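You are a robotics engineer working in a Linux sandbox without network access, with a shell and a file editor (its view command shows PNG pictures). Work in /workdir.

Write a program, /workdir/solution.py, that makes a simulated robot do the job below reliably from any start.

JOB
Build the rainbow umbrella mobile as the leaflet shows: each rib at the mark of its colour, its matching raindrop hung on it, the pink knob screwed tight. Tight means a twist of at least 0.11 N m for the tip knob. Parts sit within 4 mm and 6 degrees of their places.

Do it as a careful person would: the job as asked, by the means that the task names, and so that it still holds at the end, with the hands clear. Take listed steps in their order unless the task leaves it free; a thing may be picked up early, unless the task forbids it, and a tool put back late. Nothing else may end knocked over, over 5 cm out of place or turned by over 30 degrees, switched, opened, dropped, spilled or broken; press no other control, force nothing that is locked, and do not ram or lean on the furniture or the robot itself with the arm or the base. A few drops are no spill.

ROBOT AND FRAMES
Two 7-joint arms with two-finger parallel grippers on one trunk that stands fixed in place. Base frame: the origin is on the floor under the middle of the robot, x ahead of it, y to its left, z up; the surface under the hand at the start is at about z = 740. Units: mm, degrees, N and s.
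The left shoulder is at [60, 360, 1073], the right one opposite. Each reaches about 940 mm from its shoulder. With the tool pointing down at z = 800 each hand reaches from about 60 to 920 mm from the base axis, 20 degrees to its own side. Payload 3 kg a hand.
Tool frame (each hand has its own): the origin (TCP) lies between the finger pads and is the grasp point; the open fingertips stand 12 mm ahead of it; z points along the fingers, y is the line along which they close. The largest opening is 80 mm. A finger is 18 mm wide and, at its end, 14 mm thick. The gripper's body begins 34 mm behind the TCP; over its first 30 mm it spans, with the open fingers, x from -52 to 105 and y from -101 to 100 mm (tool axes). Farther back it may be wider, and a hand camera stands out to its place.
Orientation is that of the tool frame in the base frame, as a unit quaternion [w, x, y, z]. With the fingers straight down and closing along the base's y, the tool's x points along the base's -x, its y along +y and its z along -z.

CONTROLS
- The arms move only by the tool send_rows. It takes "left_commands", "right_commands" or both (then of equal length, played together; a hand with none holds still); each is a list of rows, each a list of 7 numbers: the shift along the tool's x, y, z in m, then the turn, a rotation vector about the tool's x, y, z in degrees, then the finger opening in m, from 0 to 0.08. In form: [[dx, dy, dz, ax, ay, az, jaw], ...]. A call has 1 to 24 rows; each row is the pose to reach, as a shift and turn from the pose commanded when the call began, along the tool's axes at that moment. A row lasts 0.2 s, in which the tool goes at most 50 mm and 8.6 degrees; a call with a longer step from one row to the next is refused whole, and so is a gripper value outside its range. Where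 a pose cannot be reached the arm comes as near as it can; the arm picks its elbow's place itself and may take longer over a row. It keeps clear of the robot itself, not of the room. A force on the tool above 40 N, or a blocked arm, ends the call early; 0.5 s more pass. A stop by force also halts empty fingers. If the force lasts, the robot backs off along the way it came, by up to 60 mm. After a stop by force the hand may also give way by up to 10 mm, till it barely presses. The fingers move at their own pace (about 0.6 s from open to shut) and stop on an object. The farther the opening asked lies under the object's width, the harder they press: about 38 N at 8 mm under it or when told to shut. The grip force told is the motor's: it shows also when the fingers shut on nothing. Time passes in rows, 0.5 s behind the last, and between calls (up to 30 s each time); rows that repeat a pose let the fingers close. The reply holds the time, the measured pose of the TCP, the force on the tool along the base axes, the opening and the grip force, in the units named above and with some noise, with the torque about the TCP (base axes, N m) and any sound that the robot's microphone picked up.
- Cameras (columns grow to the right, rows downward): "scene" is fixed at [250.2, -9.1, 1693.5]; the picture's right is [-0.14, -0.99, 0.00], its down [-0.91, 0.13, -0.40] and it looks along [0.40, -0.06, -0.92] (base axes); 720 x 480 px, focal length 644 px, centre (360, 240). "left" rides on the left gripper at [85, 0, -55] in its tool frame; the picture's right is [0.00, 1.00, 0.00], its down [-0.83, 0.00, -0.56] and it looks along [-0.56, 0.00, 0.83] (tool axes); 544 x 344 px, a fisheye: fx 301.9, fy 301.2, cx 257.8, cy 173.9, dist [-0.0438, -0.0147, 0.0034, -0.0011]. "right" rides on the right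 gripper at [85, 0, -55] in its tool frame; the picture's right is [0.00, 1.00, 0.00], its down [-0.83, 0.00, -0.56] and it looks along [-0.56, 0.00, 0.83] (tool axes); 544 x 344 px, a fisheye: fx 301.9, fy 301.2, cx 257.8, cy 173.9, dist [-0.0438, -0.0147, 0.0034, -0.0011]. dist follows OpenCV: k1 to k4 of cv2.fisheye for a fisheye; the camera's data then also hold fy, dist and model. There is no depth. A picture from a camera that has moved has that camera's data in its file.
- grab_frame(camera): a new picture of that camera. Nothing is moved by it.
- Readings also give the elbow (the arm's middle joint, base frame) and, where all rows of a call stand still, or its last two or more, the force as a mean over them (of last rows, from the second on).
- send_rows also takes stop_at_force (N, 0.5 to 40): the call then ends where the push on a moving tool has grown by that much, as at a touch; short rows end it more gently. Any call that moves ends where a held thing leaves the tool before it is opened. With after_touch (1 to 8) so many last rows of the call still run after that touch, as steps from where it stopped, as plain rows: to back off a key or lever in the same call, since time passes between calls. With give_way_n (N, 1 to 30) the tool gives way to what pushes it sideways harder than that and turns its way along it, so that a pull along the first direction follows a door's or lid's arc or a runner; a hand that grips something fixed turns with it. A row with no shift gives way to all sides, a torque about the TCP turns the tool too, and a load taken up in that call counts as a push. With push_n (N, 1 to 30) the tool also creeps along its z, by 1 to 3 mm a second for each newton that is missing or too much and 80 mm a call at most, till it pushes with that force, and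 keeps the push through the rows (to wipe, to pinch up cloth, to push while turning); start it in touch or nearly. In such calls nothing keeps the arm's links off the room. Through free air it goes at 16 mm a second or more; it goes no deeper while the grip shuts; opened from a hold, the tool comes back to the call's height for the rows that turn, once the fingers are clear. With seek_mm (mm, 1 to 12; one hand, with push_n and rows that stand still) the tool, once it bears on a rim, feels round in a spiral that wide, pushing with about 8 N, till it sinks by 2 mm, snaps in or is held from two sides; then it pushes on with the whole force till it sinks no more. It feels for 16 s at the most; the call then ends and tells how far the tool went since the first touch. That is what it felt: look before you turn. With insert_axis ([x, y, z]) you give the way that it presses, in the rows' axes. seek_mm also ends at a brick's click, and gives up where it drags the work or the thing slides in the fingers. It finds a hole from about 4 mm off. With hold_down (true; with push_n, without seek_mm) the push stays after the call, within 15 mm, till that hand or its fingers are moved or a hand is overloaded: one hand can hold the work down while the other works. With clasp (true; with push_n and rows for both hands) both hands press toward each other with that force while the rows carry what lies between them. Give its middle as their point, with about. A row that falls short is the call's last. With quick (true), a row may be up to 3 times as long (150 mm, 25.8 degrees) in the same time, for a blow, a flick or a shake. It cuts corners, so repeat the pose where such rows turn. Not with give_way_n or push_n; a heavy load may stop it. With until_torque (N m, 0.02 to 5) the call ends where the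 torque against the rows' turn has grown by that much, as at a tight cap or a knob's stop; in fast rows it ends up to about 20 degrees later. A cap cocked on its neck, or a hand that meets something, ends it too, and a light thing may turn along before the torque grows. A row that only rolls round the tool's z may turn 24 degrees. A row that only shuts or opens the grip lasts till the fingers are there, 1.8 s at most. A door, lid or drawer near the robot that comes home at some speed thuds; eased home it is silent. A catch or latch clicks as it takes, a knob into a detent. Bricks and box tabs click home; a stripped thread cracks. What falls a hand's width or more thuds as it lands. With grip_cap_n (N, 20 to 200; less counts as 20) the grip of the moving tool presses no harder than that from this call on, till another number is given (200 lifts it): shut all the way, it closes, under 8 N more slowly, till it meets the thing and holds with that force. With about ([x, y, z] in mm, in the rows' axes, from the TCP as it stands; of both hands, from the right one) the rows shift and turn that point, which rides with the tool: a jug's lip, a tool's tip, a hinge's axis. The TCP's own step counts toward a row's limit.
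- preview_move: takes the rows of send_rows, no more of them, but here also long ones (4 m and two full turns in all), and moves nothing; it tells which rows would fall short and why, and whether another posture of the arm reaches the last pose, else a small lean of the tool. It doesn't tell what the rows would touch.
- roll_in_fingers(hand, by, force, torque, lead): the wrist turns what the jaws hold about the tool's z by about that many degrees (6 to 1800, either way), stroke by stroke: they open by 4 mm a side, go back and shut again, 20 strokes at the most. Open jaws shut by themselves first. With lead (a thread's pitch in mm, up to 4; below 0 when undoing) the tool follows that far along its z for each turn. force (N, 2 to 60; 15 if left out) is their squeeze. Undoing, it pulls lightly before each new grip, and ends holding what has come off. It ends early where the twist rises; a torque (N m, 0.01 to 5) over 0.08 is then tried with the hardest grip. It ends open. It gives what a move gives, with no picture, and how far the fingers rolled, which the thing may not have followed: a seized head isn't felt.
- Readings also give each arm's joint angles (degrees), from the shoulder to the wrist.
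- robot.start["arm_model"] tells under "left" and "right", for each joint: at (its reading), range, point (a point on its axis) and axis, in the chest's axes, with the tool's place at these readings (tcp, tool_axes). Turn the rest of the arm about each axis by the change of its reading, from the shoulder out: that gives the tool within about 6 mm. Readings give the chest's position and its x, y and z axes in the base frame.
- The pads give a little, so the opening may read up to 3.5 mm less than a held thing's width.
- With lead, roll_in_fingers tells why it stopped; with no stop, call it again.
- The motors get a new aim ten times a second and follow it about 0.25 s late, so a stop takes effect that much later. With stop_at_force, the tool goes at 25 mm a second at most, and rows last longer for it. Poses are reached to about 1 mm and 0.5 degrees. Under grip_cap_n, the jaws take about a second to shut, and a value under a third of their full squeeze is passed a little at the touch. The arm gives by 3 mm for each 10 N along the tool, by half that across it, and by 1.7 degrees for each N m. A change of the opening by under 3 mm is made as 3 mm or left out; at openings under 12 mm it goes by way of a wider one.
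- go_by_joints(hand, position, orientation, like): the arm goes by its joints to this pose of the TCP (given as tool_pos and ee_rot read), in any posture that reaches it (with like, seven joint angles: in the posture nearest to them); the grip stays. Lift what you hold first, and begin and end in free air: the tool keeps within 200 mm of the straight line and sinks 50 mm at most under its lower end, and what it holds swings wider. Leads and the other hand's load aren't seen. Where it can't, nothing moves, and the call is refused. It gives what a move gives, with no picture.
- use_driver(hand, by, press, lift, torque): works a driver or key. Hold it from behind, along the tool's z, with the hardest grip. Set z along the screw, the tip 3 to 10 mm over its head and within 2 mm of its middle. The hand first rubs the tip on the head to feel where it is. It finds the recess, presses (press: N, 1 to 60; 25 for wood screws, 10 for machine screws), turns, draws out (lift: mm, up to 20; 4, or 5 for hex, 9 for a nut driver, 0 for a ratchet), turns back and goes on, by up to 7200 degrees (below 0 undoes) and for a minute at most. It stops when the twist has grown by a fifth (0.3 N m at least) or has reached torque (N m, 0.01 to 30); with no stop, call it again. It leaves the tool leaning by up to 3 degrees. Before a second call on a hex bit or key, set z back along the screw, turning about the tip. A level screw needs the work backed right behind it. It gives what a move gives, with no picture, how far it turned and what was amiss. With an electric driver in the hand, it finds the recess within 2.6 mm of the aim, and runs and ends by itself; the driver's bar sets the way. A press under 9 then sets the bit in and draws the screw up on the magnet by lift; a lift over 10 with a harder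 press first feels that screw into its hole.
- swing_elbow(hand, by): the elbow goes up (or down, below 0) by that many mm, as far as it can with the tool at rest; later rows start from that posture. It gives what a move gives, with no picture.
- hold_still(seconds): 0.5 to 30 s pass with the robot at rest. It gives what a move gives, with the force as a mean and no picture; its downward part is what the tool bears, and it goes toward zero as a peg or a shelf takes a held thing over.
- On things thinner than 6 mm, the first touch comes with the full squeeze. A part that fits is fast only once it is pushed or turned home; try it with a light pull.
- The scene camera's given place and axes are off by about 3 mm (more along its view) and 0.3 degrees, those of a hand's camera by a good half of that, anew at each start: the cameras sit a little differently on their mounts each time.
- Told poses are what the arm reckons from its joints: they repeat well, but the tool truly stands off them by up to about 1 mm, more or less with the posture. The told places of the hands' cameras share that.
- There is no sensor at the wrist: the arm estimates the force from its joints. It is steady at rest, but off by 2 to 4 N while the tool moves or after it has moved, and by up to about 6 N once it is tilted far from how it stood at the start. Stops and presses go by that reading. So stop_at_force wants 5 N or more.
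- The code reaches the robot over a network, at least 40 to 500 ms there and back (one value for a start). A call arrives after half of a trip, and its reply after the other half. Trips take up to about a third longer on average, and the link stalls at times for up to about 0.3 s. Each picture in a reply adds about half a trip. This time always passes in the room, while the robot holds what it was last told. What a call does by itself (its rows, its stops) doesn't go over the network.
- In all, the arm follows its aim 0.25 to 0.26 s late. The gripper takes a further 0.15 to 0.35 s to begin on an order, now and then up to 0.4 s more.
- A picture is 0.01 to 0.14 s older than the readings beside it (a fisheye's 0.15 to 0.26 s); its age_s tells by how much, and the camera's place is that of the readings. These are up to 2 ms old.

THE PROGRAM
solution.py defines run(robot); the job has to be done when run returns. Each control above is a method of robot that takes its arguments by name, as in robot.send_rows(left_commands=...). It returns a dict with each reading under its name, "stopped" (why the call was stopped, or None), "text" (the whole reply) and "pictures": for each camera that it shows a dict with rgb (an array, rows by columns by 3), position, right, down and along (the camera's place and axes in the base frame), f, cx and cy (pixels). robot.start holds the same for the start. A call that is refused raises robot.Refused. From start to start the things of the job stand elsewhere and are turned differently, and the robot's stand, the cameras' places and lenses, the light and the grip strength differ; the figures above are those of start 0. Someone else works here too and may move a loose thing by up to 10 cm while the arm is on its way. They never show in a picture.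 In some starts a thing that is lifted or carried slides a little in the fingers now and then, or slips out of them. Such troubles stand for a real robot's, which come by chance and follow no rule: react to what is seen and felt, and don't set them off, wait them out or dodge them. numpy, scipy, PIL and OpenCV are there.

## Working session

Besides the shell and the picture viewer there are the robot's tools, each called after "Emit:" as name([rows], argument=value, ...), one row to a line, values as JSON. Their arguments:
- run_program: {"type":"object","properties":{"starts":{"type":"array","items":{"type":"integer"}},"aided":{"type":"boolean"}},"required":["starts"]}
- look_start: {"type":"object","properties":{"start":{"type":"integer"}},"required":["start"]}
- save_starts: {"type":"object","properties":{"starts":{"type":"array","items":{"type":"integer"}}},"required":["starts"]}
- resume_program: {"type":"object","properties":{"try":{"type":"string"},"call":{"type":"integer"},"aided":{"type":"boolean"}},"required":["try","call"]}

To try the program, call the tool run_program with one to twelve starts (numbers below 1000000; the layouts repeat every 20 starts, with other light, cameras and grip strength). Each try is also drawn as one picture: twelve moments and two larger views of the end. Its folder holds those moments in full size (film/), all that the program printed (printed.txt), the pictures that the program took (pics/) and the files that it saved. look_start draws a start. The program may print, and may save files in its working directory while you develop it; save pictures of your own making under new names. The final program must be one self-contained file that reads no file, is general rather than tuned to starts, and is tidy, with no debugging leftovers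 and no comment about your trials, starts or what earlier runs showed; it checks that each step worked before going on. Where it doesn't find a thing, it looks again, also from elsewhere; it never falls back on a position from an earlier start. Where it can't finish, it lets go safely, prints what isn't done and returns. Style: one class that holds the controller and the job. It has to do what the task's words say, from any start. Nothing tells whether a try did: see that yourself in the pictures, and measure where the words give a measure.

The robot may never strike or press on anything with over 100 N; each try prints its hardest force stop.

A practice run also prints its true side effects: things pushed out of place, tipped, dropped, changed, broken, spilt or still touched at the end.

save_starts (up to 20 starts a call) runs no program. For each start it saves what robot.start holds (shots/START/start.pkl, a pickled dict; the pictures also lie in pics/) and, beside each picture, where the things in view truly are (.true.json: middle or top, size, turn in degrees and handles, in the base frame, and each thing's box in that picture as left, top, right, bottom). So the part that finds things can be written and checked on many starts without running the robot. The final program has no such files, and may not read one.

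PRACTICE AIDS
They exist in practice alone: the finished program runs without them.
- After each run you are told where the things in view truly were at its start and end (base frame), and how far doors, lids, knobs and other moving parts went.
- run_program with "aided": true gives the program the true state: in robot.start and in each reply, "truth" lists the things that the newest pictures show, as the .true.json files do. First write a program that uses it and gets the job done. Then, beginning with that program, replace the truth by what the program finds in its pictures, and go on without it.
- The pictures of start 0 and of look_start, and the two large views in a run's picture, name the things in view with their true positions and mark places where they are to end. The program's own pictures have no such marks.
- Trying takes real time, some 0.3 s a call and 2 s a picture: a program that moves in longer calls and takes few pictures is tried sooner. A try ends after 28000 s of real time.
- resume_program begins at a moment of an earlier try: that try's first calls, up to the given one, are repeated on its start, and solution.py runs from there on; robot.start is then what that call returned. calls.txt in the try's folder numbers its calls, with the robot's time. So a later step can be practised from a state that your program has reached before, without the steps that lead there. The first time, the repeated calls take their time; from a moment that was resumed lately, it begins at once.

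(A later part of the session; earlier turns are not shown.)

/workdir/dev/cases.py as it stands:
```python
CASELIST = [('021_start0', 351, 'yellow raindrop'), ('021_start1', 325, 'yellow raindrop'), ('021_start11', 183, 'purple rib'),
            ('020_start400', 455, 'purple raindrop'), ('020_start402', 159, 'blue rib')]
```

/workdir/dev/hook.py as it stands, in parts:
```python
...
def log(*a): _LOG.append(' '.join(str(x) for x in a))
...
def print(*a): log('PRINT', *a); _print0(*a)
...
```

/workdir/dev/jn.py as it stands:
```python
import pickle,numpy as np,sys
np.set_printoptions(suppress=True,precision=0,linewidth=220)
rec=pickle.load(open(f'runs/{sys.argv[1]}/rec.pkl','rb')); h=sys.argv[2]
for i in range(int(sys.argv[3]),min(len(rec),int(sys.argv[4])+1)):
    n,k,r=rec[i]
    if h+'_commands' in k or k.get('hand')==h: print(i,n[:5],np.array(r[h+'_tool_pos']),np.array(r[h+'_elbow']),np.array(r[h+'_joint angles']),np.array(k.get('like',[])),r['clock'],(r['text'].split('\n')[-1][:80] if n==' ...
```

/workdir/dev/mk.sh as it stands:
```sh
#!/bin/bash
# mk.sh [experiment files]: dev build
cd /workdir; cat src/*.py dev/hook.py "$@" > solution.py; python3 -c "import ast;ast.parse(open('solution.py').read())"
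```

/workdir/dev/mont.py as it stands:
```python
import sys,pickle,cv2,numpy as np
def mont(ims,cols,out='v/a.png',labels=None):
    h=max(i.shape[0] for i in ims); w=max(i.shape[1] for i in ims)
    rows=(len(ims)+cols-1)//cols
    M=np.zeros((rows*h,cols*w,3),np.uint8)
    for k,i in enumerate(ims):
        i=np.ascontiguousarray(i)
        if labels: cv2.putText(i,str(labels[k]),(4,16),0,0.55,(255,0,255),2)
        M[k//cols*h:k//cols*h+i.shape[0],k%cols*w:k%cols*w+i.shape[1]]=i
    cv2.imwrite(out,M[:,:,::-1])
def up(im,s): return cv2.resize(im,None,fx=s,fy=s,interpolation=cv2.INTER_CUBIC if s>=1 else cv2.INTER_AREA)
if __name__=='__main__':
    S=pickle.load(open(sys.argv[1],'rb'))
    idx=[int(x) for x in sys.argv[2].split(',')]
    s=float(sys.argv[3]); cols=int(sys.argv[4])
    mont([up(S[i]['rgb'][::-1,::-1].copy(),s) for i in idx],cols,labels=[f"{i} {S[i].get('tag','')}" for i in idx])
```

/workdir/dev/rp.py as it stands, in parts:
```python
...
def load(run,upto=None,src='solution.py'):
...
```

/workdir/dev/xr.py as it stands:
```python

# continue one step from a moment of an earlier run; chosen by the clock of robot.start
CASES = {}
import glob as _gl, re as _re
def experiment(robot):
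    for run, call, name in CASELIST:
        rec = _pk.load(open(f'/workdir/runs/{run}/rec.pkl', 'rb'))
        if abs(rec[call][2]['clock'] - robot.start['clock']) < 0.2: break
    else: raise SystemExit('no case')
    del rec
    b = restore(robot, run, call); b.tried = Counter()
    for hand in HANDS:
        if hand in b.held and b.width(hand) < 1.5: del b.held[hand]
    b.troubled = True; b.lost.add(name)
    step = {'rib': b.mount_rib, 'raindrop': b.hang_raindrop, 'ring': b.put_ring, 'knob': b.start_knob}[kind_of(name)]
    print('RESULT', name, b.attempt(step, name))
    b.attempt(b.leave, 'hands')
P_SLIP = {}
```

Emit:
resume_program(try="021_start11", call=183, aided=true)

```text
start 11: the program ran to its end; ended at 640 s after 122 calls; force stops 0; side effects: none; picture: runs/022_start11/film.png
truly, at the start (base frame, mm): mobile stand middle [556.0, -75.0, 824.0], turned 172.0 degrees; umbrella rib middle [495.0, 183.0, 779.0], turned 90.0 degrees; raindrop pendant middle [600.0, -287.0, 784.0], turned -90.0 degrees; umbrella rib middle [600.0, 183.0, 779.0], turned 90.0 degrees; raindrop pendant middle [664.0, -287.0, 784.0], turned -90.0 degrees; umbrella rib middle [705.0, 183.0, 779.0], turned 90.0 degrees; raindrop pendant middle [504.0, -223.0, 784.0], turned -90.0 degrees; umbrella rib middle [565.0, 183.0, 779.0], turned 90.0 degrees; raindrop pendant middle [568.0, -223.0, 784.0], turned -90.0 degrees; umbrella rib middle [670.0, 183.0, 779.0], turned 90.0 degrees; raindrop pendant middle [632.0, -223.0, 784.0], turned -90.0 degrees; umbrella rib middle [530.0, 183.0, 779.0], turned 90.0 degrees; raindrop pendant middle [696.0, -223.0, 784.0], turned -90.0 degrees; umbrella rib middle [635.0, 183.0, 779.0], turned 90.0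 degrees; raindrop pendant middle [536.0, -287.0, 784.0], turned -90.0 degrees; crown ring middle [627.0, 65.0, 746.0], turned -19.0 degrees
truly, at the end (base frame, mm): mobile stand middle [550.0, -37.0, 824.0], turned 173.0 degrees; umbrella rib middle [571.0, -96.0, 849.0], turned -71.0 degrees; raindrop pendant middle [600.0, -287.0, 784.0], turned -90.0 degrees; umbrella rib middle [609.0, -57.0, 849.0], turned -19.0 degrees; raindrop pendant middle [664.0, -287.0, 784.0], turned -90.0 degrees; umbrella rib middle [603.0, -4.0, 849.0], turned 32.0 degrees; raindrop pendant middle [504.0, -223.0, 784.0], turned -90.0 degrees; umbrella rib middle [557.0, 25.0, 849.0], turned 83.0 degrees; raindrop pendant middle [568.0, -223.0, 784.0], turned -90.0 degrees; umbrella rib middle [505.0, 7.0, 849.0], turned 135.0 degrees; raindrop pendant middle [632.0, -223.0, 784.0], turned -90.0 degrees; umbrella rib middle [488.0, -43.0, 849.0], turned -174.0 degrees; raindrop pendant middle [696.0, -223.0, 784.0], turned -90.0 degrees; umbrella rib middle [517.0, -90.0, 849.0], turned -122.0 degrees; raindrop pendant middle [536.0, -287.0, 784.0], turned -90.0 degrees; crown ring middle [661.0, -378.0, 746.0], turned -18.0 degrees
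purple rib: the stand was in the way of the purple rib
purple rib: the purple rib had to be laid out
RESULT purple rib True
```

Emit:
resume_program(try="021_start1", call=325, aided=true)

```text
start 1: the program ran to its end; ended at 1050 s after 112 calls; force stops 0; side effects: none; picture: runs/023_start1/film.png
truly, at the start (base frame, mm): mobile stand middle [661.0, -86.0, 824.0], turned 44.0 degrees; umbrella rib middle [495.0, 183.0, 779.0], turned 90.0 degrees; raindrop pendant middle [600.0, -287.0, 784.0], turned -90.0 degrees; umbrella rib middle [600.0, 183.0, 779.0], turned 90.0 degrees; raindrop pendant middle [664.0, -287.0, 784.0], turned -90.0 degrees; umbrella rib middle [705.0, 183.0, 779.0], turned 90.0 degrees; raindrop pendant middle [504.0, -223.0, 784.0], turned -90.0 degrees; umbrella rib middle [565.0, 183.0, 779.0], turned 90.0 degrees; raindrop pendant middle [568.0, -223.0, 784.0], turned -90.0 degrees; umbrella rib middle [670.0, 183.0, 779.0], turned 90.0 degrees; raindrop pendant middle [632.0, -223.0, 784.0], turned -90.0 degrees; umbrella rib middle [530.0, 183.0, 779.0], turned 90.0 degrees; raindrop pendant middle [696.0, -223.0, 784.0], turned -90.0 degrees; umbrella rib middle [635.0, 183.0, 779.0], turned 90.0 degrees; raindrop pendant middle [536.0, -287.0, 784.0], turned -90.0 degrees; crown ring middle [567.0, 61.0, 746.0], turned 117.0 degrees
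truly, at the end (base frame, mm): mobile stand middle [551.0, -38.0, 824.0], turned 37.0 degrees; umbrella rib middle [496.0, -9.0, 850.0], turned 152.0 degrees; raindrop pendant middle [459.0, 11.0, 821.0], turned -117.0 degrees; umbrella rib middle [494.0, -63.0, 850.0], turned -156.0 degrees; raindrop pendant middle [456.0, -80.0, 821.0], turned -66.0 degrees; umbrella rib middle [536.0, -98.0, 850.0], turned -104.0 degrees; raindrop pendant middle [526.0, -138.0, 821.0], turned 167.0 degrees; umbrella rib middle [588.0, -87.0, 850.0], turned -54.0 degrees; raindrop pendant middle [568.0, -223.0, 784.0], turned -90.0 degrees; umbrella rib middle [613.0, -39.0, 850.0], turned -2.0 degrees; raindrop pendant middle [632.0, -223.0, 784.0], turned -90.0 degrees; umbrella rib middle [590.0, 10.0, 850.0], turned 51.0 degrees; raindrop pendant middle [696.0, -223.0, 784.0], turned -90.0 degrees; umbrella rib middle [538.0, 23.0, 850.0], turned 101.0 degrees; raindrop pendant middle [536.0, -287.0, 784.0], turned -90.0 degrees; crown ring middle [551.0, -38.0, 892.0], turned 97.0 degrees
yellow raindrop: the stand was in the way of the yellow raindrop
yellow raindrop: the yellow raindrop had to be laid out
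RESULT yellow raindrop True
```

```bash
cd /workdir; cat > dev/el.py <<'EOF'
"""elbow extremes, wrist margins, contacts per run"""
import pickle,numpy as np,sys,glob
for d in sorted(sum((glob.glob(f'runs/{a}*') for a in sys.argv[1:]),[])):
    rec=pickle.load(open(d+'/rec.pkl','rb')); R=[(i,r[2]) for i,r in enumerate(rec) if 'right_elbow' in r[2]]
    ry=min((r['right_elbow'][1],i) for i,r in R); ly=max((r['left_elbow'][1],i) for i,r in R)
    j6=min((r[h+'_joint angles'][5],h[0],i) for i,r in R for h in ('left','right'))
    j3=max((abs(r[h+'_joint angles'][2]),h[0],i) for i,r in R for h in ('left','right'))
    print(d[5:],'Relbow',ry,'Lelbow',ly,'J6',j6,'J3',j3,'leant',[i for i,r in R if 'leant' in r.get('text','')])
EOF
python3 dev/el.py 020 022 023
```

```text
020_start400 Relbow (-395.8, 38) Lelbow (451.0, 468) J6 (2.0, 'r', 438) J3 (43.3, 'l', 429) leant []
020_start401 Relbow (-379.9, 48) Lelbow (421.1, 192) J6 (1.5, 'r', 335) J3 (33.2, 'l', 117) leant []
020_start402 Relbow (-393.2, 32) Lelbow (407.0, 229) J6 (17.8, 'r', 15) J3 (29.5, 'r', 199) leant []
020_start403 Relbow (-388.1, 233) Lelbow (428.8, 247) J6 (4.4, 'r', 352) J3 (46.5, 'r', 279) leant []
020_start404 Relbow (-424.1, 170) Lelbow (479.9, 219) J6 (-0.9, 'r', 304) J3 (33.4, 'r', 18) leant []
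020_start407 Relbow (-405.1, 290) Lelbow (468.9, 203) J6 (20.8, 'r', 15) J3 (28.3, 'r', 263) leant []
020_start409 Relbow (-377.2, 207) Lelbow (382.1, 341) J6 (9.5, 'r', 300) J3 (46.7, 'r', 251) leant []
020_start412 Relbow (-403.1, 31) Lelbow (494.9, 186) J6 (8.7, 'r', 293) J3 (38.2, 'l', 78) leant []
022_start11 Relbow (-393.1, 107) Lelbow (491.9, 121) J6 (27.9, 'l', 42) J3 (48.6, 'r', 76) leant []
023_start1 Relbow (-425.9, 46) Lelbow (434.1, 112) J6 (15.4, 'r', 35) J3 (30.5, 'l', 48) leant []
```

Emit:
resume_program(try="021_start0", call=351, aided=true)

```text
start 0: the program ran to its end; ended at 1336 s after 186 calls; force stops 1, the hardest at 40 N; side effects: none; picture: runs/024_start0/film.png
truly, at the start (base frame, mm): mobile stand middle [576.0, -27.0, 824.0], turned 145.0 degrees; umbrella rib middle [495.0, 183.0, 779.0], turned 90.0 degrees; raindrop pendant middle [600.0, -287.0, 784.0], turned -90.0 degrees; umbrella rib middle [600.0, 183.0, 779.0], turned 90.0 degrees; raindrop pendant middle [664.0, -287.0, 784.0], turned -90.0 degrees; umbrella rib middle [705.0, 183.0, 779.0], turned 90.0 degrees; raindrop pendant middle [504.0, -223.0, 784.0], turned -90.0 degrees; umbrella rib middle [565.0, 183.0, 779.0], turned 90.0 degrees; raindrop pendant middle [568.0, -223.0, 784.0], turned -90.0 degrees; umbrella rib middle [670.0, 183.0, 779.0], turned 90.0 degrees; raindrop pendant middle [632.0, -223.0, 784.0], turned -90.0 degrees; umbrella rib middle [530.0, 183.0, 779.0], turned 90.0 degrees; raindrop pendant middle [696.0, -223.0, 784.0], turned -90.0 degrees; umbrella rib middle [635.0, 183.0, 779.0], turned 90.0 degrees; raindrop pendant middle [536.0, -287.0, 784.0], turned -90.0 degrees; crown ring middle [430.0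, -223.0, 746.0], turned -35.0 degrees
truly, at the end (base frame, mm): mobile stand middle [550.0, -38.0, 824.0], turned 14.0 degrees; umbrella rib middle [510.0, 9.0, 850.0], turned 132.0 degrees; raindrop pendant middle [482.0, 40.0, 821.0], turned -140.0 degrees; umbrella rib middle [488.0, -40.0, 850.0], turned -178.0 degrees; raindrop pendant middle [447.0, -41.0, 821.0], turned -90.0 degrees; umbrella rib middle [513.0, -87.0, 850.0], turned -128.0 degrees; raindrop pendant middle [488.0, -119.0, 821.0], turned 141.0 degrees; umbrella rib middle [566.0, -98.0, 850.0], turned -76.0 degrees; raindrop pendant middle [568.0, -223.0, 784.0], turned -90.0 degrees; umbrella rib middle [607.0, -64.0, 850.0], turned -26.0 degrees; raindrop pendant middle [632.0, -223.0, 784.0], turned -90.0 degrees; umbrella rib middle [606.0, -10.0, 850.0], turned 26.0 degrees; raindrop pendant middle [696.0, -223.0, 784.0], turned -90.0 degrees; umbrella rib middle [562.0, 23.0, 850.0], turned 79.0 degrees; raindrop pendant middle [536.0, -287.0, 784.0], turned -90.0 degrees; crown ring middle [550.0, -38.0, 892.0], turned -64.0 degrees
yellow raindrop: the stand was in the way of the yellow raindrop
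yellow raindrop: the right hand did not get where it should
yellow raindrop: the yellow raindrop did not go over its hook
yellow raindrop: the yellow raindrop did not go over its hook
yellow raindrop: the stand has been moved
RESULT yellow raindrop True
```

Emit:
resume_program(try="020_start400", call=455, aided=true)

```text
start 400: the program ran to its end; ended at 1080 s after 12 calls; force stops 0; side effects: none; picture: runs/025_start400/film.png
truly, at the start (base frame, mm): mobile stand middle [576.0, -27.0, 824.0], turned 145.0 degrees; umbrella rib middle [495.0, 183.0, 779.0], turned 90.0 degrees; raindrop pendant middle [600.0, -287.0, 784.0], turned -90.0 degrees; umbrella rib middle [600.0, 183.0, 779.0], turned 90.0 degrees; raindrop pendant middle [664.0, -287.0, 784.0], turned -90.0 degrees; umbrella rib middle [705.0, 183.0, 779.0], turned 90.0 degrees; raindrop pendant middle [504.0, -223.0, 784.0], turned -90.0 degrees; umbrella rib middle [565.0, 183.0, 779.0], turned 90.0 degrees; raindrop pendant middle [568.0, -223.0, 784.0], turned -90.0 degrees; umbrella rib middle [670.0, 183.0, 779.0], turned 90.0 degrees; raindrop pendant middle [632.0, -223.0, 784.0], turned -90.0 degrees; umbrella rib middle [530.0, 183.0, 779.0], turned 90.0 degrees; raindrop pendant middle [696.0, -223.0, 784.0], turned -90.0 degrees; umbrella rib middle [635.0, 183.0, 779.0], turned 90.0 degrees; raindrop pendant middle [536.0, -287.0, 784.0], turned -90.0 degrees; crown ring middle [430.0, -223.0, 746.0], turned -35.0 degrees
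truly, at the end (base frame, mm): mobile stand middle [556.0, -44.0, 824.0], turned -167.0 degrees; umbrella rib middle [595.0, -92.0, 850.0], turned -51.0 degrees; raindrop pendant middle [621.0, -124.0, 821.0], turned -141.0 degrees; umbrella rib middle [619.0, -43.0, 850.0], turned 1.0 degrees; raindrop pendant middle [659.0, -42.0, 821.0], turned -88.0 degrees; umbrella rib middle [595.0, 5.0, 850.0], turned 52.0 degrees; raindrop pendant middle [620.0, 37.0, 821.0], turned -38.0 degrees; umbrella rib middle [542.0, 17.0, 849.0], turned 103.0 degrees; raindrop pendant middle [534.0, 55.0, 821.0], turned -167.0 degrees; umbrella rib middle [501.0, -16.0, 850.0], turned 153.0 degrees; raindrop pendant middle [465.0, 3.0, 821.0], turned -113.0 degrees; umbrella rib middle [500.0, -71.0, 849.0], turned -154.0 degrees; raindrop pendant middle [464.0, -88.0, 821.0], turned -64.0 degrees; umbrella rib middle [543.0, -104.0, 850.0], turned -102.0 degrees; raindrop pendant middle [530.0, -165.0, 781.0], turned -11.0 degrees; crown ring middle [557.0, -43.0, 892.0], turned 116.0 degrees
, goal)
                                ~~~~~~~~~^^^^^^^^^^^^^^^^^^^
  File "solution.py", line 1743, in _take
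    if not hasattr(self, 'rng'): self.rng = np.random.default_rng(int(abs(self.robot.start['left_tool_pos'][0]) * 10 + self.robot.start['pictures']['scene']['rgb'].sum() % 1000)); self.seen = set(); self.slip = {}
                                                                                                                       ~~~~~~~~~~~~~~~~~~~~~~~~~~~~^^^^^^^^^
KeyError: 'scene'
```

Emit:
resume_program(try="020_start402", call=159, aided=true)

```text
start 402: the program ran to its end; ended at 324 s after 10 calls; force stops 0; side effects: none; picture: runs/026_start402/film.png
truly, at the start (base frame, mm): mobile stand middle [694.0, -203.0, 824.0], turned -7.0 degrees; umbrella rib middle [545.0, 83.0, 779.0], turned 90.0 degrees; raindrop pendant middle [650.0, -387.0, 784.0], turned -90.0 degrees; umbrella rib middle [650.0, 83.0, 779.0], turned 90.0 degrees; raindrop pendant middle [714.0, -387.0, 784.0], turned -90.0 degrees; umbrella rib middle [755.0, 83.0, 779.0], turned 90.0 degrees; raindrop pendant middle [554.0, -323.0, 784.0], turned -90.0 degrees; umbrella rib middle [615.0, 83.0, 779.0], turned 90.0 degrees; raindrop pendant middle [618.0, -323.0, 784.0], turned -90.0 degrees; umbrella rib middle [720.0, 83.0, 779.0], turned 90.0 degrees; raindrop pendant middle [682.0, -323.0, 784.0], turned -90.0 degrees; umbrella rib middle [580.0, 83.0, 779.0], turned 90.0 degrees; raindrop pendant middle [746.0, -323.0, 784.0], turned -90.0 degrees; umbrella rib middle [685.0, 83.0, 779.0], turned 90.0 degrees; raindrop pendant middle [586.0, -387.0, 784.0], turned -90.0 degrees; crown ring middle [623.0, -30.0, 746.0], turned -62.0 degrees
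truly, at the end (base frame, mm): mobile stand middle [592.0, -135.0, 824.0], turned 17.0 degrees; umbrella rib middle [550.0, -89.0, 849.0], turned 133.0 degrees; raindrop pendant middle [650.0, -387.0, 784.0], turned -90.0 degrees; umbrella rib middle [530.0, -140.0, 849.0], turned -176.0 degrees; raindrop pendant middle [714.0, -387.0, 784.0], turned -90.0 degrees; umbrella rib middle [557.0, -187.0, 849.0], turned -124.0 degrees; raindrop pendant middle [554.0, -323.0, 784.0], turned -90.0 degrees; umbrella rib middle [610.0, -195.0, 849.0], turned -73.0 degrees; raindrop pendant middle [618.0, -323.0, 784.0], turned -90.0 degrees; umbrella rib middle [650.0, -158.0, 849.0], turned -21.0 degrees; raindrop pendant middle [682.0, -323.0, 784.0], turned -90.0 degrees; umbrella rib middle [574.0, -34.0, 792.0], turned 76.0 degrees; raindrop pendant middle [746.0, -323.0, 784.0], turned -90.0 degrees; umbrella rib middle [685.0, 83.0, 779.0], turned 90.0 degrees; raindrop pendant middle [586.0, -387.0, 784.0], turned -90.0 degrees; crown ring middle [710.0, -478.0, 746.0], turned -61.0 degrees
, goal)
                                ~~~~~~~~~^^^^^^^^^^^^^^^^^^^
  File "solution.py", line 1743, in _take
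    if not hasattr(self, 'rng'): self.rng = np.random.default_rng(int(abs(self.robot.start['left_tool_pos'][0]) * 10 + self.robot.start['pictures']['scene']['rgb'].sum() % 1000)); self.seen = set(); self.slip = {}
                                                                                                                       ~~~~~~~~~~~~~~~~~~~~~~~~~~~~^^^^^^^^^
KeyError: 'scene'
```

```bash
cd /workdir; sed -i "s/self.robot.start\['pictures'\]\['scene'\]\['rgb'\].sum() % 1000/sum(p['rgb'].sum() % 1000 for p in self.robot.start.get('pictures', {}).values())/" dev/x9.py; dev/mk.sh dev/x9.py dev/xr.py dev/cases.py; cat > dev/L <<'EOF'
#!/bin/bash
# L run from to [width]: log excerpt without fits
awk "/$2/,/$3/" /workdir/runs/$1/log.txt | grep -v "^   fit\|hardest press" | sed "s/{'hand.*like': \[[^]]*\]}//; s/{'stop_at_force': \([0-9]*\).0}/f\1/; s/stopped in row [0-9]* ([a-z]* hand): //; s/ M [-0-9.]* / /; s/  */ /g" | cut -c1-${4:-150}
EOF
chmod +x dev/L; python3 dev/el.py 024; dev/L 024_start0 "TOOK yellow" "has been moved" | head -90
```

```text
024_start0 Relbow (-430.2, 67) Lelbow (462.0, 33) J6 (6.9, 'r', 91) J3 (94.3, 'l', 34) leant [67, 68]
TOOK yellow raindrop left [ 15.7 -0. -29.3 -180. 82. 0. ] use 1 w 3.8
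#42 send l 7 p [421.4 -33.8 978.6] F [-1. -0.4 1.1] w 3.8 t 1006.0 
#43 go_b l 0 p [421.6 -33.7 978.5] F [-1. -0.2 0.8] w 3.8 t 1007.1 
#44 send l 14 p [ 487.9 -36.1 1010.4] F [ 0. 0. -0.8] w 3.8 t 1010.8 
#45 send l 14 p [ 549.4 -37.6 1040.1] F [ 0. -0.5 -0.1] w 3.8 t 1014.4 
#46 go_b l 0 p [ 549.4 -37.5 1039.7] F [ 0.2 0.1 -0.7] w 3.8 t 1016.2 
#47 send r 19 p [ 548.6 -133.7 1102.8] F [-1.8 -2.9 -1. ] w 25.8 t 1020.8 
#48 go_b r 0 p [ 548.6 -133.8 1102.9] F [-2.7 -2.1 -0.5] w 25.8 t 1022.2 
#49 picture right
#50 send r 12 f8 p [ 549.2 -96.6 1070. ] F [-2. -1.2 -1.5] w 25.8 t 1026.1 
#51 send r 2 p [ 549.2 -96.6 1070.1] F [-2.3 -0.5 -1.9] w 3.9 t 1027.7 
#52 send l 2 p [ 549.5 -37.5 1040. ] F [0.6 1. 0.3] w 17.8 t 1029.4 
#53 send l 7 p [ 549.1 7.9 1079.4] F [ 1.5 -1.1 -0.7] w 17.8 t 1031.7 
#54 go_b l 0 p [ 549.1 7.7 1079.4] F [ 1.6 -1. -0.5] w 17.8 t 1032.8 
#55 send l 19 p [ 340. 339.8 1129.9] F [ 0.4 -1. -0.4] w 17.8 t 1037.5 
#56 go_b l 0 p [ 340. 339.9 1130. ] F [-1.2 0.6 1.4] w 17.8 t 1039.3 
#57 go_b r 0 p [ 549.2 -96.3 1070.1] F [-3.1 -0.8 -2. ] w 3.9 t 1040.4 
#58 send r 19 p [ 549.2 -157.3 1024.6] F [-1.2 1.1 2.1] w 3.9 t 1045.0 
#59 go_b r 0 p [ 549.2 -157.3 1024.7] F [-1.2 1.2 2.1] w 3.9 t 1046.8 
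#60 send r 3 p [ 549.2 -157. 1020. ] F [-0.8 0.7 0.9] w 3.9 t 1048.2 
#61 send l 18 p [ 533.6 6.5 1095. ] F [0.1 1.8 0.2] w 17.8 t 1052.7 
#62 picture left
#63 send l 18 p [ 339.6 340.6 1130.3] F [1.3 0.5 0.1] w 17.8 t 1057.6 
#64 picture right
 far end [-0.68 0. -0.37]
#65 send r 3 p [ 549.2 -157.3 1025.2] F [-0.4 -0.4 -2. ] w 3.9 t 1060.2 
#66 go_b r 0 p [ 549.2 -157.2 1025.1] F [-0.3 -0.3 -2.2] w 3.9 t 1061.9 
#67 send r 8 p [ 477.5 -336.8 1073.1] F [0.6 0.4 1.2] w 3.9 t 1064.2 STOP the arm was blocked (forearm on something outside); the com
 text: the right forearm leant on something, up to 28 N
PRINT yellow raindrop: the right hand did not get where it should
#68 go_b r 0 p [ 477.4 -336.9 1073.1] F [-1.5 -0.6 0.9] w 3.9 t 1066.1 
 text: the right forearm leant on something, up to 14 N
#69 send r 7 p [ 549.4 -157.3 1025.1] F [-0.6 -0.6 -0.7] w 3.9 t 1068.4 
#70 send r 3 p [ 549.2 -157.7 1020.4] F [ 0.6 -0.6 -0.3] w 3.9 t 1069.8 
#71 send l 18 p [ 534.4 7.4 1095.7] F [0.3 0.2 1.4] w 17.8 t 1074.3 
#72 picture left
#73 send l 18 p [ 341.3 340.7 1129. ] F [-0.3 1.1 1.2] w 17.8 t 1079.3 
#74 picture right
 far end [-0.75 -0. -0.41]
#75 send r 3 p [ 549.4 -157.7 1025. ] F [-0.8 -1. -1.3] w 3.9 t 1081.8 
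#76 send r 8 p [ 469.6 -358.2 1081.1] F [ 0.2 -1. -1.5] w 3.9 t 1084.3 
#77 send l 14 p [645.4 -36.9 963.5] F [-0.4 0.9 1.2] w 38.8 t 1087.9 
#78 go_b l 0 p [645.2 -37.1 963. ] F [0.1 0.4 0.3] w 38.8 t 1089.9 
#79 picture left
#80 send l 12 f8 p [642.6 -37.8 914.8] F [-0.1 0.3 1.2] w 38.8 t 1093.8 
#81 send l 2 p [642.6 -38.2 914.8] F [ 0.2 -1.5 1.1] w 24.6 t 1095.5 
TOOK stand left [ -0.4 -0.4 86.3 44.8 -0.2 180. ] use 0 w 24.6
#82 send l 4 p [642. -37.3 918.7] F [-0.5 1. -9.6] w 24.6 t 1097.1 
#83 send l 21 f10 p [550.2 -38.7 924.4] F [-0.1 0.1 -8.5] w 24.6 t 1102.1 
#84 send l 5 p [550. -38.4 916.5] F [ 0. 0.2 -7.1] w 24.6 t 1103.9 
#85 send l 2 p [550.1 -38.3 916.7] F [-0.2 -0.1 0.2] w 48.6 t 1105.6 
#86 send l 7 p [550. -38.5 977.1] F [ 2.1 1. -1.5] w 48.6 t 1107.8 
#87 picture left
#88 send l 13 p [ 339.1 339.3 1130.8] F [0.7 0.3 0. ] w 48.6 t 1112.0 
#89 send r 20 p [ 467.4 -144.8 1025.3] F [-1. -1.6 -0.5] w 3.9 t 1116.9 
#90 picture right
 far end [1.06 0. 0.6 ]
#91 send r 9 p [ 468.8 -147.8 862.3] F [-1.1 -0.4 0.3] w 3.8 t 1120.4 
#92 picture right
 far end [1.98 0. 1.11]
#93 send r 6 p [ 469.5 -149.2 1022.6] F [-0.2 -0.8 -0.3] w 3.8 t 1123.1 
#94 send r 11 p [ 511.7 -153. 1024.1] F [-0.4 -0.4 -1. ] w 3.8 t 1126.2 
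#95 send r 11 p [ 549.1 -156.1 1024.7] F [-0.5 -1.5 0.2] w 3.8 t 1129.3 
#96 send r 3 p [ 549. -157.7 1020.1] F [-0.2 -1.7 -0.1] w 3.8 t 1130.7 
#97 send l 18 p [ 534.3 7. 1096.5] F [-0.4 0.5 -0.1] w 48.6 t 1135.1 
#98 go_b l 0 p [ 534.2 7.2 1096.7] F [-0.6 0.4 0.3] w 48.6 t 1136.5 
#99 picture left
#100 go_b l 0 p [ 534.2 7.2 1096.7] F [-0.5 0.5 0.2] w 48.6 t 1138.2 
#101 send l 18 p [ 339.6 340.3 1129.7] F [1.8 0.3 0.8] w 48.6 t 1142.6 
#102 picture right
 far end [-0.71 0. -0.37]
#103 send r 3 p [ 548.9 -157.7 1032.3] F [-1.4 -1.1 -0.4] w 3.8 t 1144.8 
#104 send r 20 p [ 471.2 -146.7 1032.6] F [ 0.4 -1.6 -0.9] w 3.8 t 1149.6 
#105 picture right
 far end [ 1.73 -0. 0.93]
#106 send r 9 p [ 468.6 -147.7 871. ] F [-0.6 0.8 1. ] w 3.8 t 1153.1 
#107 picture right
 far end [ 1.18 -0. 0.64]
 far end [ 1.18 -0. 0.64]
#108 send r 3 f8 p [ 470.8 -144.2 871.9] F [-0.1 0.2 0. ] w 3.8 t 1155.1 
#109 send r 21 f7 p [ 481.5 -130.8 874.7] F [-2.2 -2.3 0.2] w 3.8 t 1160.2 
#110 picture right
#111 send r 14 p [ 464.6 -150.8 875.1] F [1.2 0.7 1.2] w 3.8 t 1164.5 
PRINT yellow raindrop: the yellow raindrop did not go over its hook
#112 send r 6 p [ 459.5 -156.6 904.1] F [-0.5 -1.2 -0.4] w 3.8 t 1166.5 
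#113 send r 13 p [ 460.4 -157.2 1030.7] F [-1. -0.1 0.2] w 3.8 t 1170.0 
#114 send r 11 p [ 506.7 -158. 1031.2] F [ 0.1 -1.8 -0.3] w 3.8 t 1173.1 
#115 send r 11 p [ 548.9 -158.3 1032.7] F [-0.9 -0.6 -1.2] w 3.8 t 1176.1 
#116 go_b r 0 p [ 548.8 -158.3 1032.7] F [-0.9 -0.7 -1. ] w 3.8 t 1178.1 
#117 send r 3 p [ 549.1 -157.9 1020.2] F [-1.4 -1. -0.2] w 3.8 t 1179.5 
```

Emit:
resume_program(try="020_start400", call=455, aided=true)

```text
start 400: the program ran to its end; ended at 1369 s after 140 calls; force stops 0; side effects: none; picture: runs/027_start400/film.png
truly, at the start (base frame, mm): mobile stand middle [576.0, -27.0, 824.0], turned 145.0 degrees; umbrella rib middle [495.0, 183.0, 779.0], turned 90.0 degrees; raindrop pendant middle [600.0, -287.0, 784.0], turned -90.0 degrees; umbrella rib middle [600.0, 183.0, 779.0], turned 90.0 degrees; raindrop pendant middle [664.0, -287.0, 784.0], turned -90.0 degrees; umbrella rib middle [705.0, 183.0, 779.0], turned 90.0 degrees; raindrop pendant middle [504.0, -223.0, 784.0], turned -90.0 degrees; umbrella rib middle [565.0, 183.0, 779.0], turned 90.0 degrees; raindrop pendant middle [568.0, -223.0, 784.0], turned -90.0 degrees; umbrella rib middle [670.0, 183.0, 779.0], turned 90.0 degrees; raindrop pendant middle [632.0, -223.0, 784.0], turned -90.0 degrees; umbrella rib middle [530.0, 183.0, 779.0], turned 90.0 degrees; raindrop pendant middle [696.0, -223.0, 784.0], turned -90.0 degrees; umbrella rib middle [635.0, 183.0, 779.0], turned 90.0 degrees; raindrop pendant middle [536.0, -287.0, 784.0], turned -90.0 degrees; crown ring middle [430.0, -223.0, 746.0], turned -35.0 degrees
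truly, at the end (base frame, mm): mobile stand middle [549.0, -32.0, 824.0], turned -167.0 degrees; umbrella rib middle [589.0, -80.0, 850.0], turned -51.0 degrees; raindrop pendant middle [612.0, -108.0, 821.0], turned -136.0 degrees; umbrella rib middle [611.0, -30.0, 850.0], turned 2.0 degrees; raindrop pendant middle [650.0, -29.0, 821.0], turned -88.0 degrees; raindrop pendant middle [613.0, 49.0, 821.0], turned -40.0 degrees; umbrella rib middle [535.0, 29.0, 849.0], turned 103.0 degrees; raindrop pendant middle [526.0, 66.0, 821.0], turned -167.0 degrees; umbrella rib middle [493.0, -5.0, 850.0], turned 155.0 degrees; raindrop pendant middle [457.0, 12.0, 821.0], turned -114.0 degrees; umbrella rib middle [493.0, -58.0, 850.0], turned -155.0 degrees; raindrop pendant middle [456.0, -76.0, 821.0], turned -65.0 degrees; umbrella rib middle [535.0, -92.0, 849.0], turned -103.0 degrees; raindrop pendant middle [526.0, -133.0, 821.0], turned 167.0 degrees; crown ring middle [550.0, -31.0, 892.0], turned 116.0 degrees; tip knob middle [549.0, -32.0, 910.0], turned 96.0 degrees
purple raindrop: the stand was in the way of the purple raindrop
purple raindrop: the stand was in the way of the purple raindrop
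purple raindrop: the purple raindrop had to be laid out
RESULT purple raindrop True
```

Emit:
resume_program(try="020_start402", call=159, aided=true)

```text
start 402: the program ran to its end; ended at 364 s after 25 calls; force stops 0; side effects: none; picture: runs/028_start402/film.png
truly, at the start (base frame, mm): mobile stand middle [694.0, -203.0, 824.0], turned -7.0 degrees; umbrella rib middle [545.0, 83.0, 779.0], turned 90.0 degrees; raindrop pendant middle [650.0, -387.0, 784.0], turned -90.0 degrees; umbrella rib middle [650.0, 83.0, 779.0], turned 90.0 degrees; raindrop pendant middle [714.0, -387.0, 784.0], turned -90.0 degrees; umbrella rib middle [755.0, 83.0, 779.0], turned 90.0 degrees; raindrop pendant middle [554.0, -323.0, 784.0], turned -90.0 degrees; umbrella rib middle [615.0, 83.0, 779.0], turned 90.0 degrees; raindrop pendant middle [618.0, -323.0, 784.0], turned -90.0 degrees; umbrella rib middle [720.0, 83.0, 779.0], turned 90.0 degrees; raindrop pendant middle [682.0, -323.0, 784.0], turned -90.0 degrees; umbrella rib middle [580.0, 83.0, 779.0], turned 90.0 degrees; raindrop pendant middle [746.0, -323.0, 784.0], turned -90.0 degrees; umbrella rib middle [685.0, 83.0, 779.0], turned 90.0 degrees; raindrop pendant middle [586.0, -387.0, 784.0], turned -90.0 degrees; crown ring middle [623.0, -30.0, 746.0], turned -62.0 degrees
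truly, at the end (base frame, mm): mobile stand middle [592.0, -135.0, 824.0], turned 17.0 degrees; umbrella rib middle [550.0, -89.0, 849.0], turned 133.0 degrees; raindrop pendant middle [650.0, -387.0, 784.0], turned -90.0 degrees; umbrella rib middle [530.0, -140.0, 849.0], turned -176.0 degrees; raindrop pendant middle [714.0, -387.0, 784.0], turned -90.0 degrees; umbrella rib middle [557.0, -187.0, 849.0], turned -124.0 degrees; raindrop pendant middle [554.0, -323.0, 784.0], turned -90.0 degrees; umbrella rib middle [610.0, -195.0, 849.0], turned -73.0 degrees; raindrop pendant middle [618.0, -323.0, 784.0], turned -90.0 degrees; umbrella rib middle [650.0, -158.0, 849.0], turned -21.0 degrees; raindrop pendant middle [682.0, -323.0, 784.0], turned -90.0 degrees; umbrella rib middle [573.0, -35.0, 792.0], turned 166.0 degrees; raindrop pendant middle [746.0, -323.0, 784.0], turned -90.0 degrees; umbrella rib middle [685.0, 83.0, 779.0], turned 90.0 degrees; raindrop pendant middle [586.0, -387.0, 784.0], turned -90.0 degrees; crown ring middle [710.0, -478.0, 746.0], turned -61.0 degrees
blue rib: there is no room to lay out the blue rib
RESULT blue rib False
```

```bash
cd /workdir; python3 dev/jn.py 024_start0 right 46 78 | cut -c1-150; python3 dev/jn.py 024_start0 left 28 46 | cut -c1-150; dev/L 028_start402 "=====" "RESULT" | tail -22; grep "fit.* rib" runs/028_start402/log.txt | sort -k15 -n | tail -0;  grep FOUND runs/028_start402/log.txt
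```

```text
47 send_ [ 549. -134. 1103.] [ 107. -364. 1396.] [  35.   -7.  -21.  129.   55.   58. -107.] [] 1020.8 
48 go_by [ 549. -134. 1103.] [ 109. -373. 1396.] [  47.   -8.  -33.  130.   53.   57. -106.] [   8.   -7.    0.  129.    0.   58. -107.] 1022.2 stops 
50 send_ [ 549.  -97. 1070.] [ 127. -347. 1392.] [  49.   -3.  -30.  129.   59.   53. -109.] [] 1026.1 
51 send_ [ 549.  -97. 1070.] [ 127. -347. 1392.] [  49.   -3.  -30.  129.   58.   53. -109.] [] 1027.7 
57 go_by [ 549.  -96. 1070.] [ 127. -347. 1392.] [  49.   -3.  -30.  129.   58.   53. -109.] [  13.   -3.    0.  129.    0.   53. -109.] 1040.4 stops 
58 send_ [ 549. -157. 1025.] [ 136. -329. 1389.] [ 44.  -0. -21. 126.   0.  54.  22.] [] 1045.0 
59 go_by [ 549. -157. 1025.] [ 136. -329. 1389.] [ 44.  -0. -21. 126.   0.  54.  22.] [ 22.  -0.   0. 126.   0.  54.  22.] 1046.8 stops so far: 1, the
60 send_ [ 549. -157. 1020.] [ 137. -328. 1389.] [ 44.   0. -21. 126.   0.  54.  22.] [] 1048.2 
65 send_ [ 549. -157. 1025.] [ 135. -329. 1389.] [ 44.  -0. -21. 126.   0.  54.  22.] [] 1060.2 
66 go_by [ 549. -157. 1025.] [ 135. -329. 1389.] [ 44.  -0. -21. 126.   0.  54.  22.] [ 22.  -0.   0. 126.   0.  54.  22.] 1061.9 stops so far: 1, the
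67 send_ [ 478. -337. 1073.] [  22. -430. 1390.] [ 33. -26. -28. 142. -13.  62.  14.] [] 1064.2 
68 go_by [ 477. -337. 1073.] [  15. -366. 1396.] [  5. -23.  -2. 142.  -1.  61.   4.] [  3. -26.   0. 142.   0.  62.  14.] 1066.1 stops so far: 2, the
69 send_ [ 549. -157. 1025.] [ 136. -329. 1389.] [ 12.  -0.  10. 126.   0.  55.  22.] [] 1068.4 
70 send_ [ 549. -158. 1020.] [ 136. -328. 1389.] [ 12.   0.  10. 126.  -0.  53.  23.] [] 1069.8 
75 send_ [ 549. -158. 1025.] [ 135. -329. 1389.] [ 12.  -0.  10. 126.  -0.  54.  22.] [] 1081.8 
76 send_ [ 470. -358. 1081.] [   4. -367. 1395.] [  3. -24.  -3. 142.  -2.  62.   2.] [] 1084.3 
33 send_ [ 382.  148. 1043.] [  39.  462. 1382.] [ 58. -31. -25. 152. -13.  55. -88.] [] 979.2 
34 send_ [422. -32. 960.] [ 276.  413. 1312.] [ 144.  -40.  -94.  130.  -50.   52. -174.] [] 984.2 
35 go_by [422. -32. 960.] [ 143.  295. 1382.] [  10.    5.   37.  133.   -1.   38. -207.] [  46.  -40.    0.  130.    0.   52. -174.] 989.0 stops so f
36 send_ [422. -31. 889.] [ 195.  284. 1361.] [  12.   15.   34.  135.  -11.   28. -201.] [] 992.9 
37 send_ [423. -31. 824.] [ 238.  266. 1330.] [  18.   24.   26.  134.  -21.   20. -194.] [] 996.7 
39 send_ [422. -36. 774.] [ 264.  244. 1300.] [  22.   32.   20.  130.  -27.   16. -189.] [] 1000.5 
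40 send_ [423. -36. 774.] [ 264.  244. 1300.] [  22.   32.   20.  130.  -27.   16. -189.] [] 1002.2 
41 send_ [421. -34. 798.] [ 253.  256. 1315.] [  19.   28.   24.  132.  -25.   18. -191.] [] 1003.8 
42 send_ [421. -34. 979.] [ 134.  298. 1385.] [   4.    3.   43.  132.    1.   40. -208.] [] 1006.0 
43 go_by [422. -34. 978.] [ 134.  298. 1385.] [   4.    3.   43.  132.    1.   40. -208.] [  46.    3.    0.  132.    0.   40. -208.] 1007.1 stops so 
44 send_ [ 488.  -36. 1010.] [ 149.  306. 1383.] [   2.    5.   39.  129.   34.   32. -156.] [] 1010.8 
45 send_ [ 549.  -38. 1040.] [ 182.  311. 1372.] [   3.   10.   31.  121.   63.   39. -105.] [] 1014.4 
46 go_by [ 549.  -38. 1040.] [ 200.  338. 1367.] [ -20.   14.   56.  122.   57.   34. -102.] [  26.   10.    0.  121.    0.   39. -105.] 1016.2 stops 
#9 send l 12 p [545.8 23.7 964.8] F [ 0.6 -1.8 -0.3] w 80.0 t 323.8 
#10 picture left
FOUND blue rib [ 574.2 -12.1 752.1 -151.7 -89.8 -118.9]
#11 send l 17 p [573.9 -14.5 959.8] F [ 0.7 -1.4 -1.1] w 17.9 t 330.0 
#12 send l 17 f8 p [573.8 -16.5 888.7] F [-0.3 -0.4 1. ] w 17.9 t 333.9 
#13 picture left
#14 send l 13 f8 p [573.9 -14.5 837.9] F [ 0.3 -2.6 0.6] w 17.9 t 337.2 
#15 send l 2 p [574. -14.5 838. ] F [ 0.1 -2.6 0.8] w 3.9 t 338.6 
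#16 send l 4 p [574.2 -13.8 862.3] F [-0.7 -1.1 -0.1] w 3.9 t 340.0 
TOOK blue rib left [ 86.2 -0. 2.8 180. 89.9 -0. ] use 2 w 3.9
#17 send l 7 p [ 573.9 -13.8 1043.5] F [-1.5 -1. 0.1] w 3.9 t 343.0 
#18 send l 15 f8 p [574.7 -14.1 972.1] F [-0.3 0.1 0.4] w 3.9 t 346.5 
#19 send l 15 f8 p [574. -14.4 898.2] F [-1.2 -0.7 -0.6] w 3.9 t 350.1 
#20 send l 14 f8 p [574. -15. 838.] F [ 0.1 -1. 1.7] w 3.9 t 353.5 
#21 send l 2 p [574.1 -15. 837. ] F [ 0.7 0. -0.4] w 17.8 t 354.8 
PRINT blue rib: there is no room to lay out the blue rib
PRINT RESULT blue rib False
===== leave hands
#22 send l 2 p [574.1 -15. 837. ] F [ 1. 0.3 -0.5] w 25.9 t 356.0 
#23 send l 6 p [574.1 -14.4 867.6] F [-0.5 0.3 0.3] w 25.9 t 357.8 
#24 send l 10 p [574.4 -14.1 959.6] F [-0.8 -0.6 1.3] w 25.9 t 360.4 
#25 send l 14 p [ 341.9 340.6 1130.1] F [ 1.2 -0.1 -0.3] w 25.9 t 363.7 
FOUND blue rib [ 574.2  -12.1  752.1 -151.7  -89.8 -118.9]
```

```bash
cd /workdir; awk '/^#89 /,/^#112 /' runs/024_start0/log.txt | cut -c1-170 | grep -v "^#.*send"; python3 dev/rp.py pics 024_start0 49,62,92,99,107,110 3 1
```

```text
#90 picture right
   fit46 stand None x12 v1 d [-2.22 -0.04  0.34 -0.02 -0.03  0.94] share 0.74 n 748 at [551.8 -40.8 828.3 129.4  -0.   -0. ]
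   fit47 stand None x1 v1 d [-0.4   0.46 -0.03 -0.   -0.   -0.16] share 0.95 n 36 at [551.7 -41.4 828.3 129.2  -0.   -0. ]
   far end [1.06 0.   0.6 ]
   fit48 rib 2 x1 v1 d [-0.67 -0.21 -0.05  0.34 -0.53 -0.24] share 0.96 n 133 at [ 539.1  -57.3  828.3 -128.2    1.     0.3]
#92 picture right
   fit49 rib 2 x1 v2 d [-0.95 -0.92 -0.49  0.02 -1.75  0.5 ] share 0.88 n 241 at [ 538.7  -56.6  827.8 -127.4   -0.2    0. ]
   far end [1.98 0.   1.11]
#98 go_b l 0 {'hand': 'left', 'position': [534.3, 7.0, 1096.5], 'orientation': [0.207, 0.677, 0.675, -0.209], 'like': [26.316164315161394, -0.8, 0.0, 121.7, 0.0, 47.9, -8
#99 picture left
#100 go_b l 0 {'hand': 'left', 'position': [534.2, 7.2, 1096.7], 'orientation': [0.207, 0.677, 0.675, -0.209], 'like': [26.30157079710639, -0.8, 0.0, 121.8, 0.0, 47.8, -8
   fit50 raindrop 2 x1 v1 d [10.13  0.04  8.27 -0.   -6.82 -0.  ] share 0.07 n 8 at [ 538.9 -157.8 1011.9 -180.     6.7  180. ]
   fit51 raindrop 2 x1 v1 d [ 3.98 -0.   -3.15 -0.    0.57  0.  ] share 0.07 n 8 at [ 545.  -157.8 1023.4  180.    -0.7  180. ]
   fit52 raindrop 2 x1 v1 d [  4.38   0.05   8.91  -0.   -16.01  -0.  ] share 0.07 n 8 at [ 544.6 -157.7 1011.3 -180.    15.9  180. ]
   fit53 raindrop 2 x1 v1 d [ 0.61 -0.05  7.52 -0.01  9.45 -0.  ] share 0.98 n 100 at [ 548.4 -157.9 1012.7 -180.    -9.6  180. ]
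   fit54 raindrop 2 x1 v1 d [ 0.6  -0.05  7.52 -0.01 -0.55 -0.  ] share 0.98 n 100 at [ 548.4 -157.9 1012.7 -180.     0.4  180. ]
   fit55 raindrop 2 x1 v1 d [  0.59  -0.05   7.51  -0.01 -10.54   0.  ] share 0.98 n 100 at [ 548.4 -157.9 1012.7  180.    10.4  180. ]
   fit56 raindrop 2 x1 v1 d [-1.77  0.03  2.44 -0.   10.35  0.  ] share 0.07 n 8 at [ 550.8 -157.8 1017.8  180.   -10.5  180. ]
   fit57 raindrop 2 x1 v1 d [-6.12  0.03  4.7  -0.    8.88  0.  ] share 0.09 n 9 at [ 555.1 -157.8 1015.5  180.    -9.   180. ]
   fit58 raindrop 2 x1 v1 d [-9.68  0.03  5.2   0.    4.33  0.  ] share 0.07 n 8 at [ 558.7 -157.8 1015.   180.    -4.4 -180. ]
#102 picture right
   far end [-0.71  0.   -0.37]
#105 picture right
   fit59 stand None x12 v1 d [ 0.39 -1.08  0.38 -0.   -0.06 -0.05] share 0.82 n 848 at [552.3 -40.4 828.4 129.2  -0.1  -0. ]
   fit60 stand None x1 v1 d [-0.42  0.48 -0.03 -0.   -0.   -0.18] share 0.98 n 43 at [552.2 -41.  828.3 129.   -0.1  -0. ]
   far end [ 1.73 -0.    0.93]
   fit61 rib 2 x1 v1 d [-0.68 -0.07 -0.1   0.56 -1.43 -0.32] share 0.87 n 121 at [ 539.6  -57.   828.3 -128.5    0.1    0.5]
#107 picture right
   fit62 rib 2 x1 v2 d [ 0.02 -0.79 -0.09 -0.03 -1.9   0.41] share 0.81 n 235 at [ 538.6  -57.1  828.2 -127.7   -0.4   -0.1]
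   far end [ 1.18 -0.    0.64]
   far end [ 1.18 -0.    0.64]
#110 picture right
   fit63 rib 2 x1 v1 d [-11.76  -0.01  -0.19  -0.16  -0.18  -1.22] share 0.90 n 91 at [ 545.8  -47.8  828.  -129.    -0.6   -0.2]
PRINT yellow raindrop: the yellow raindrop did not go over its hook
```

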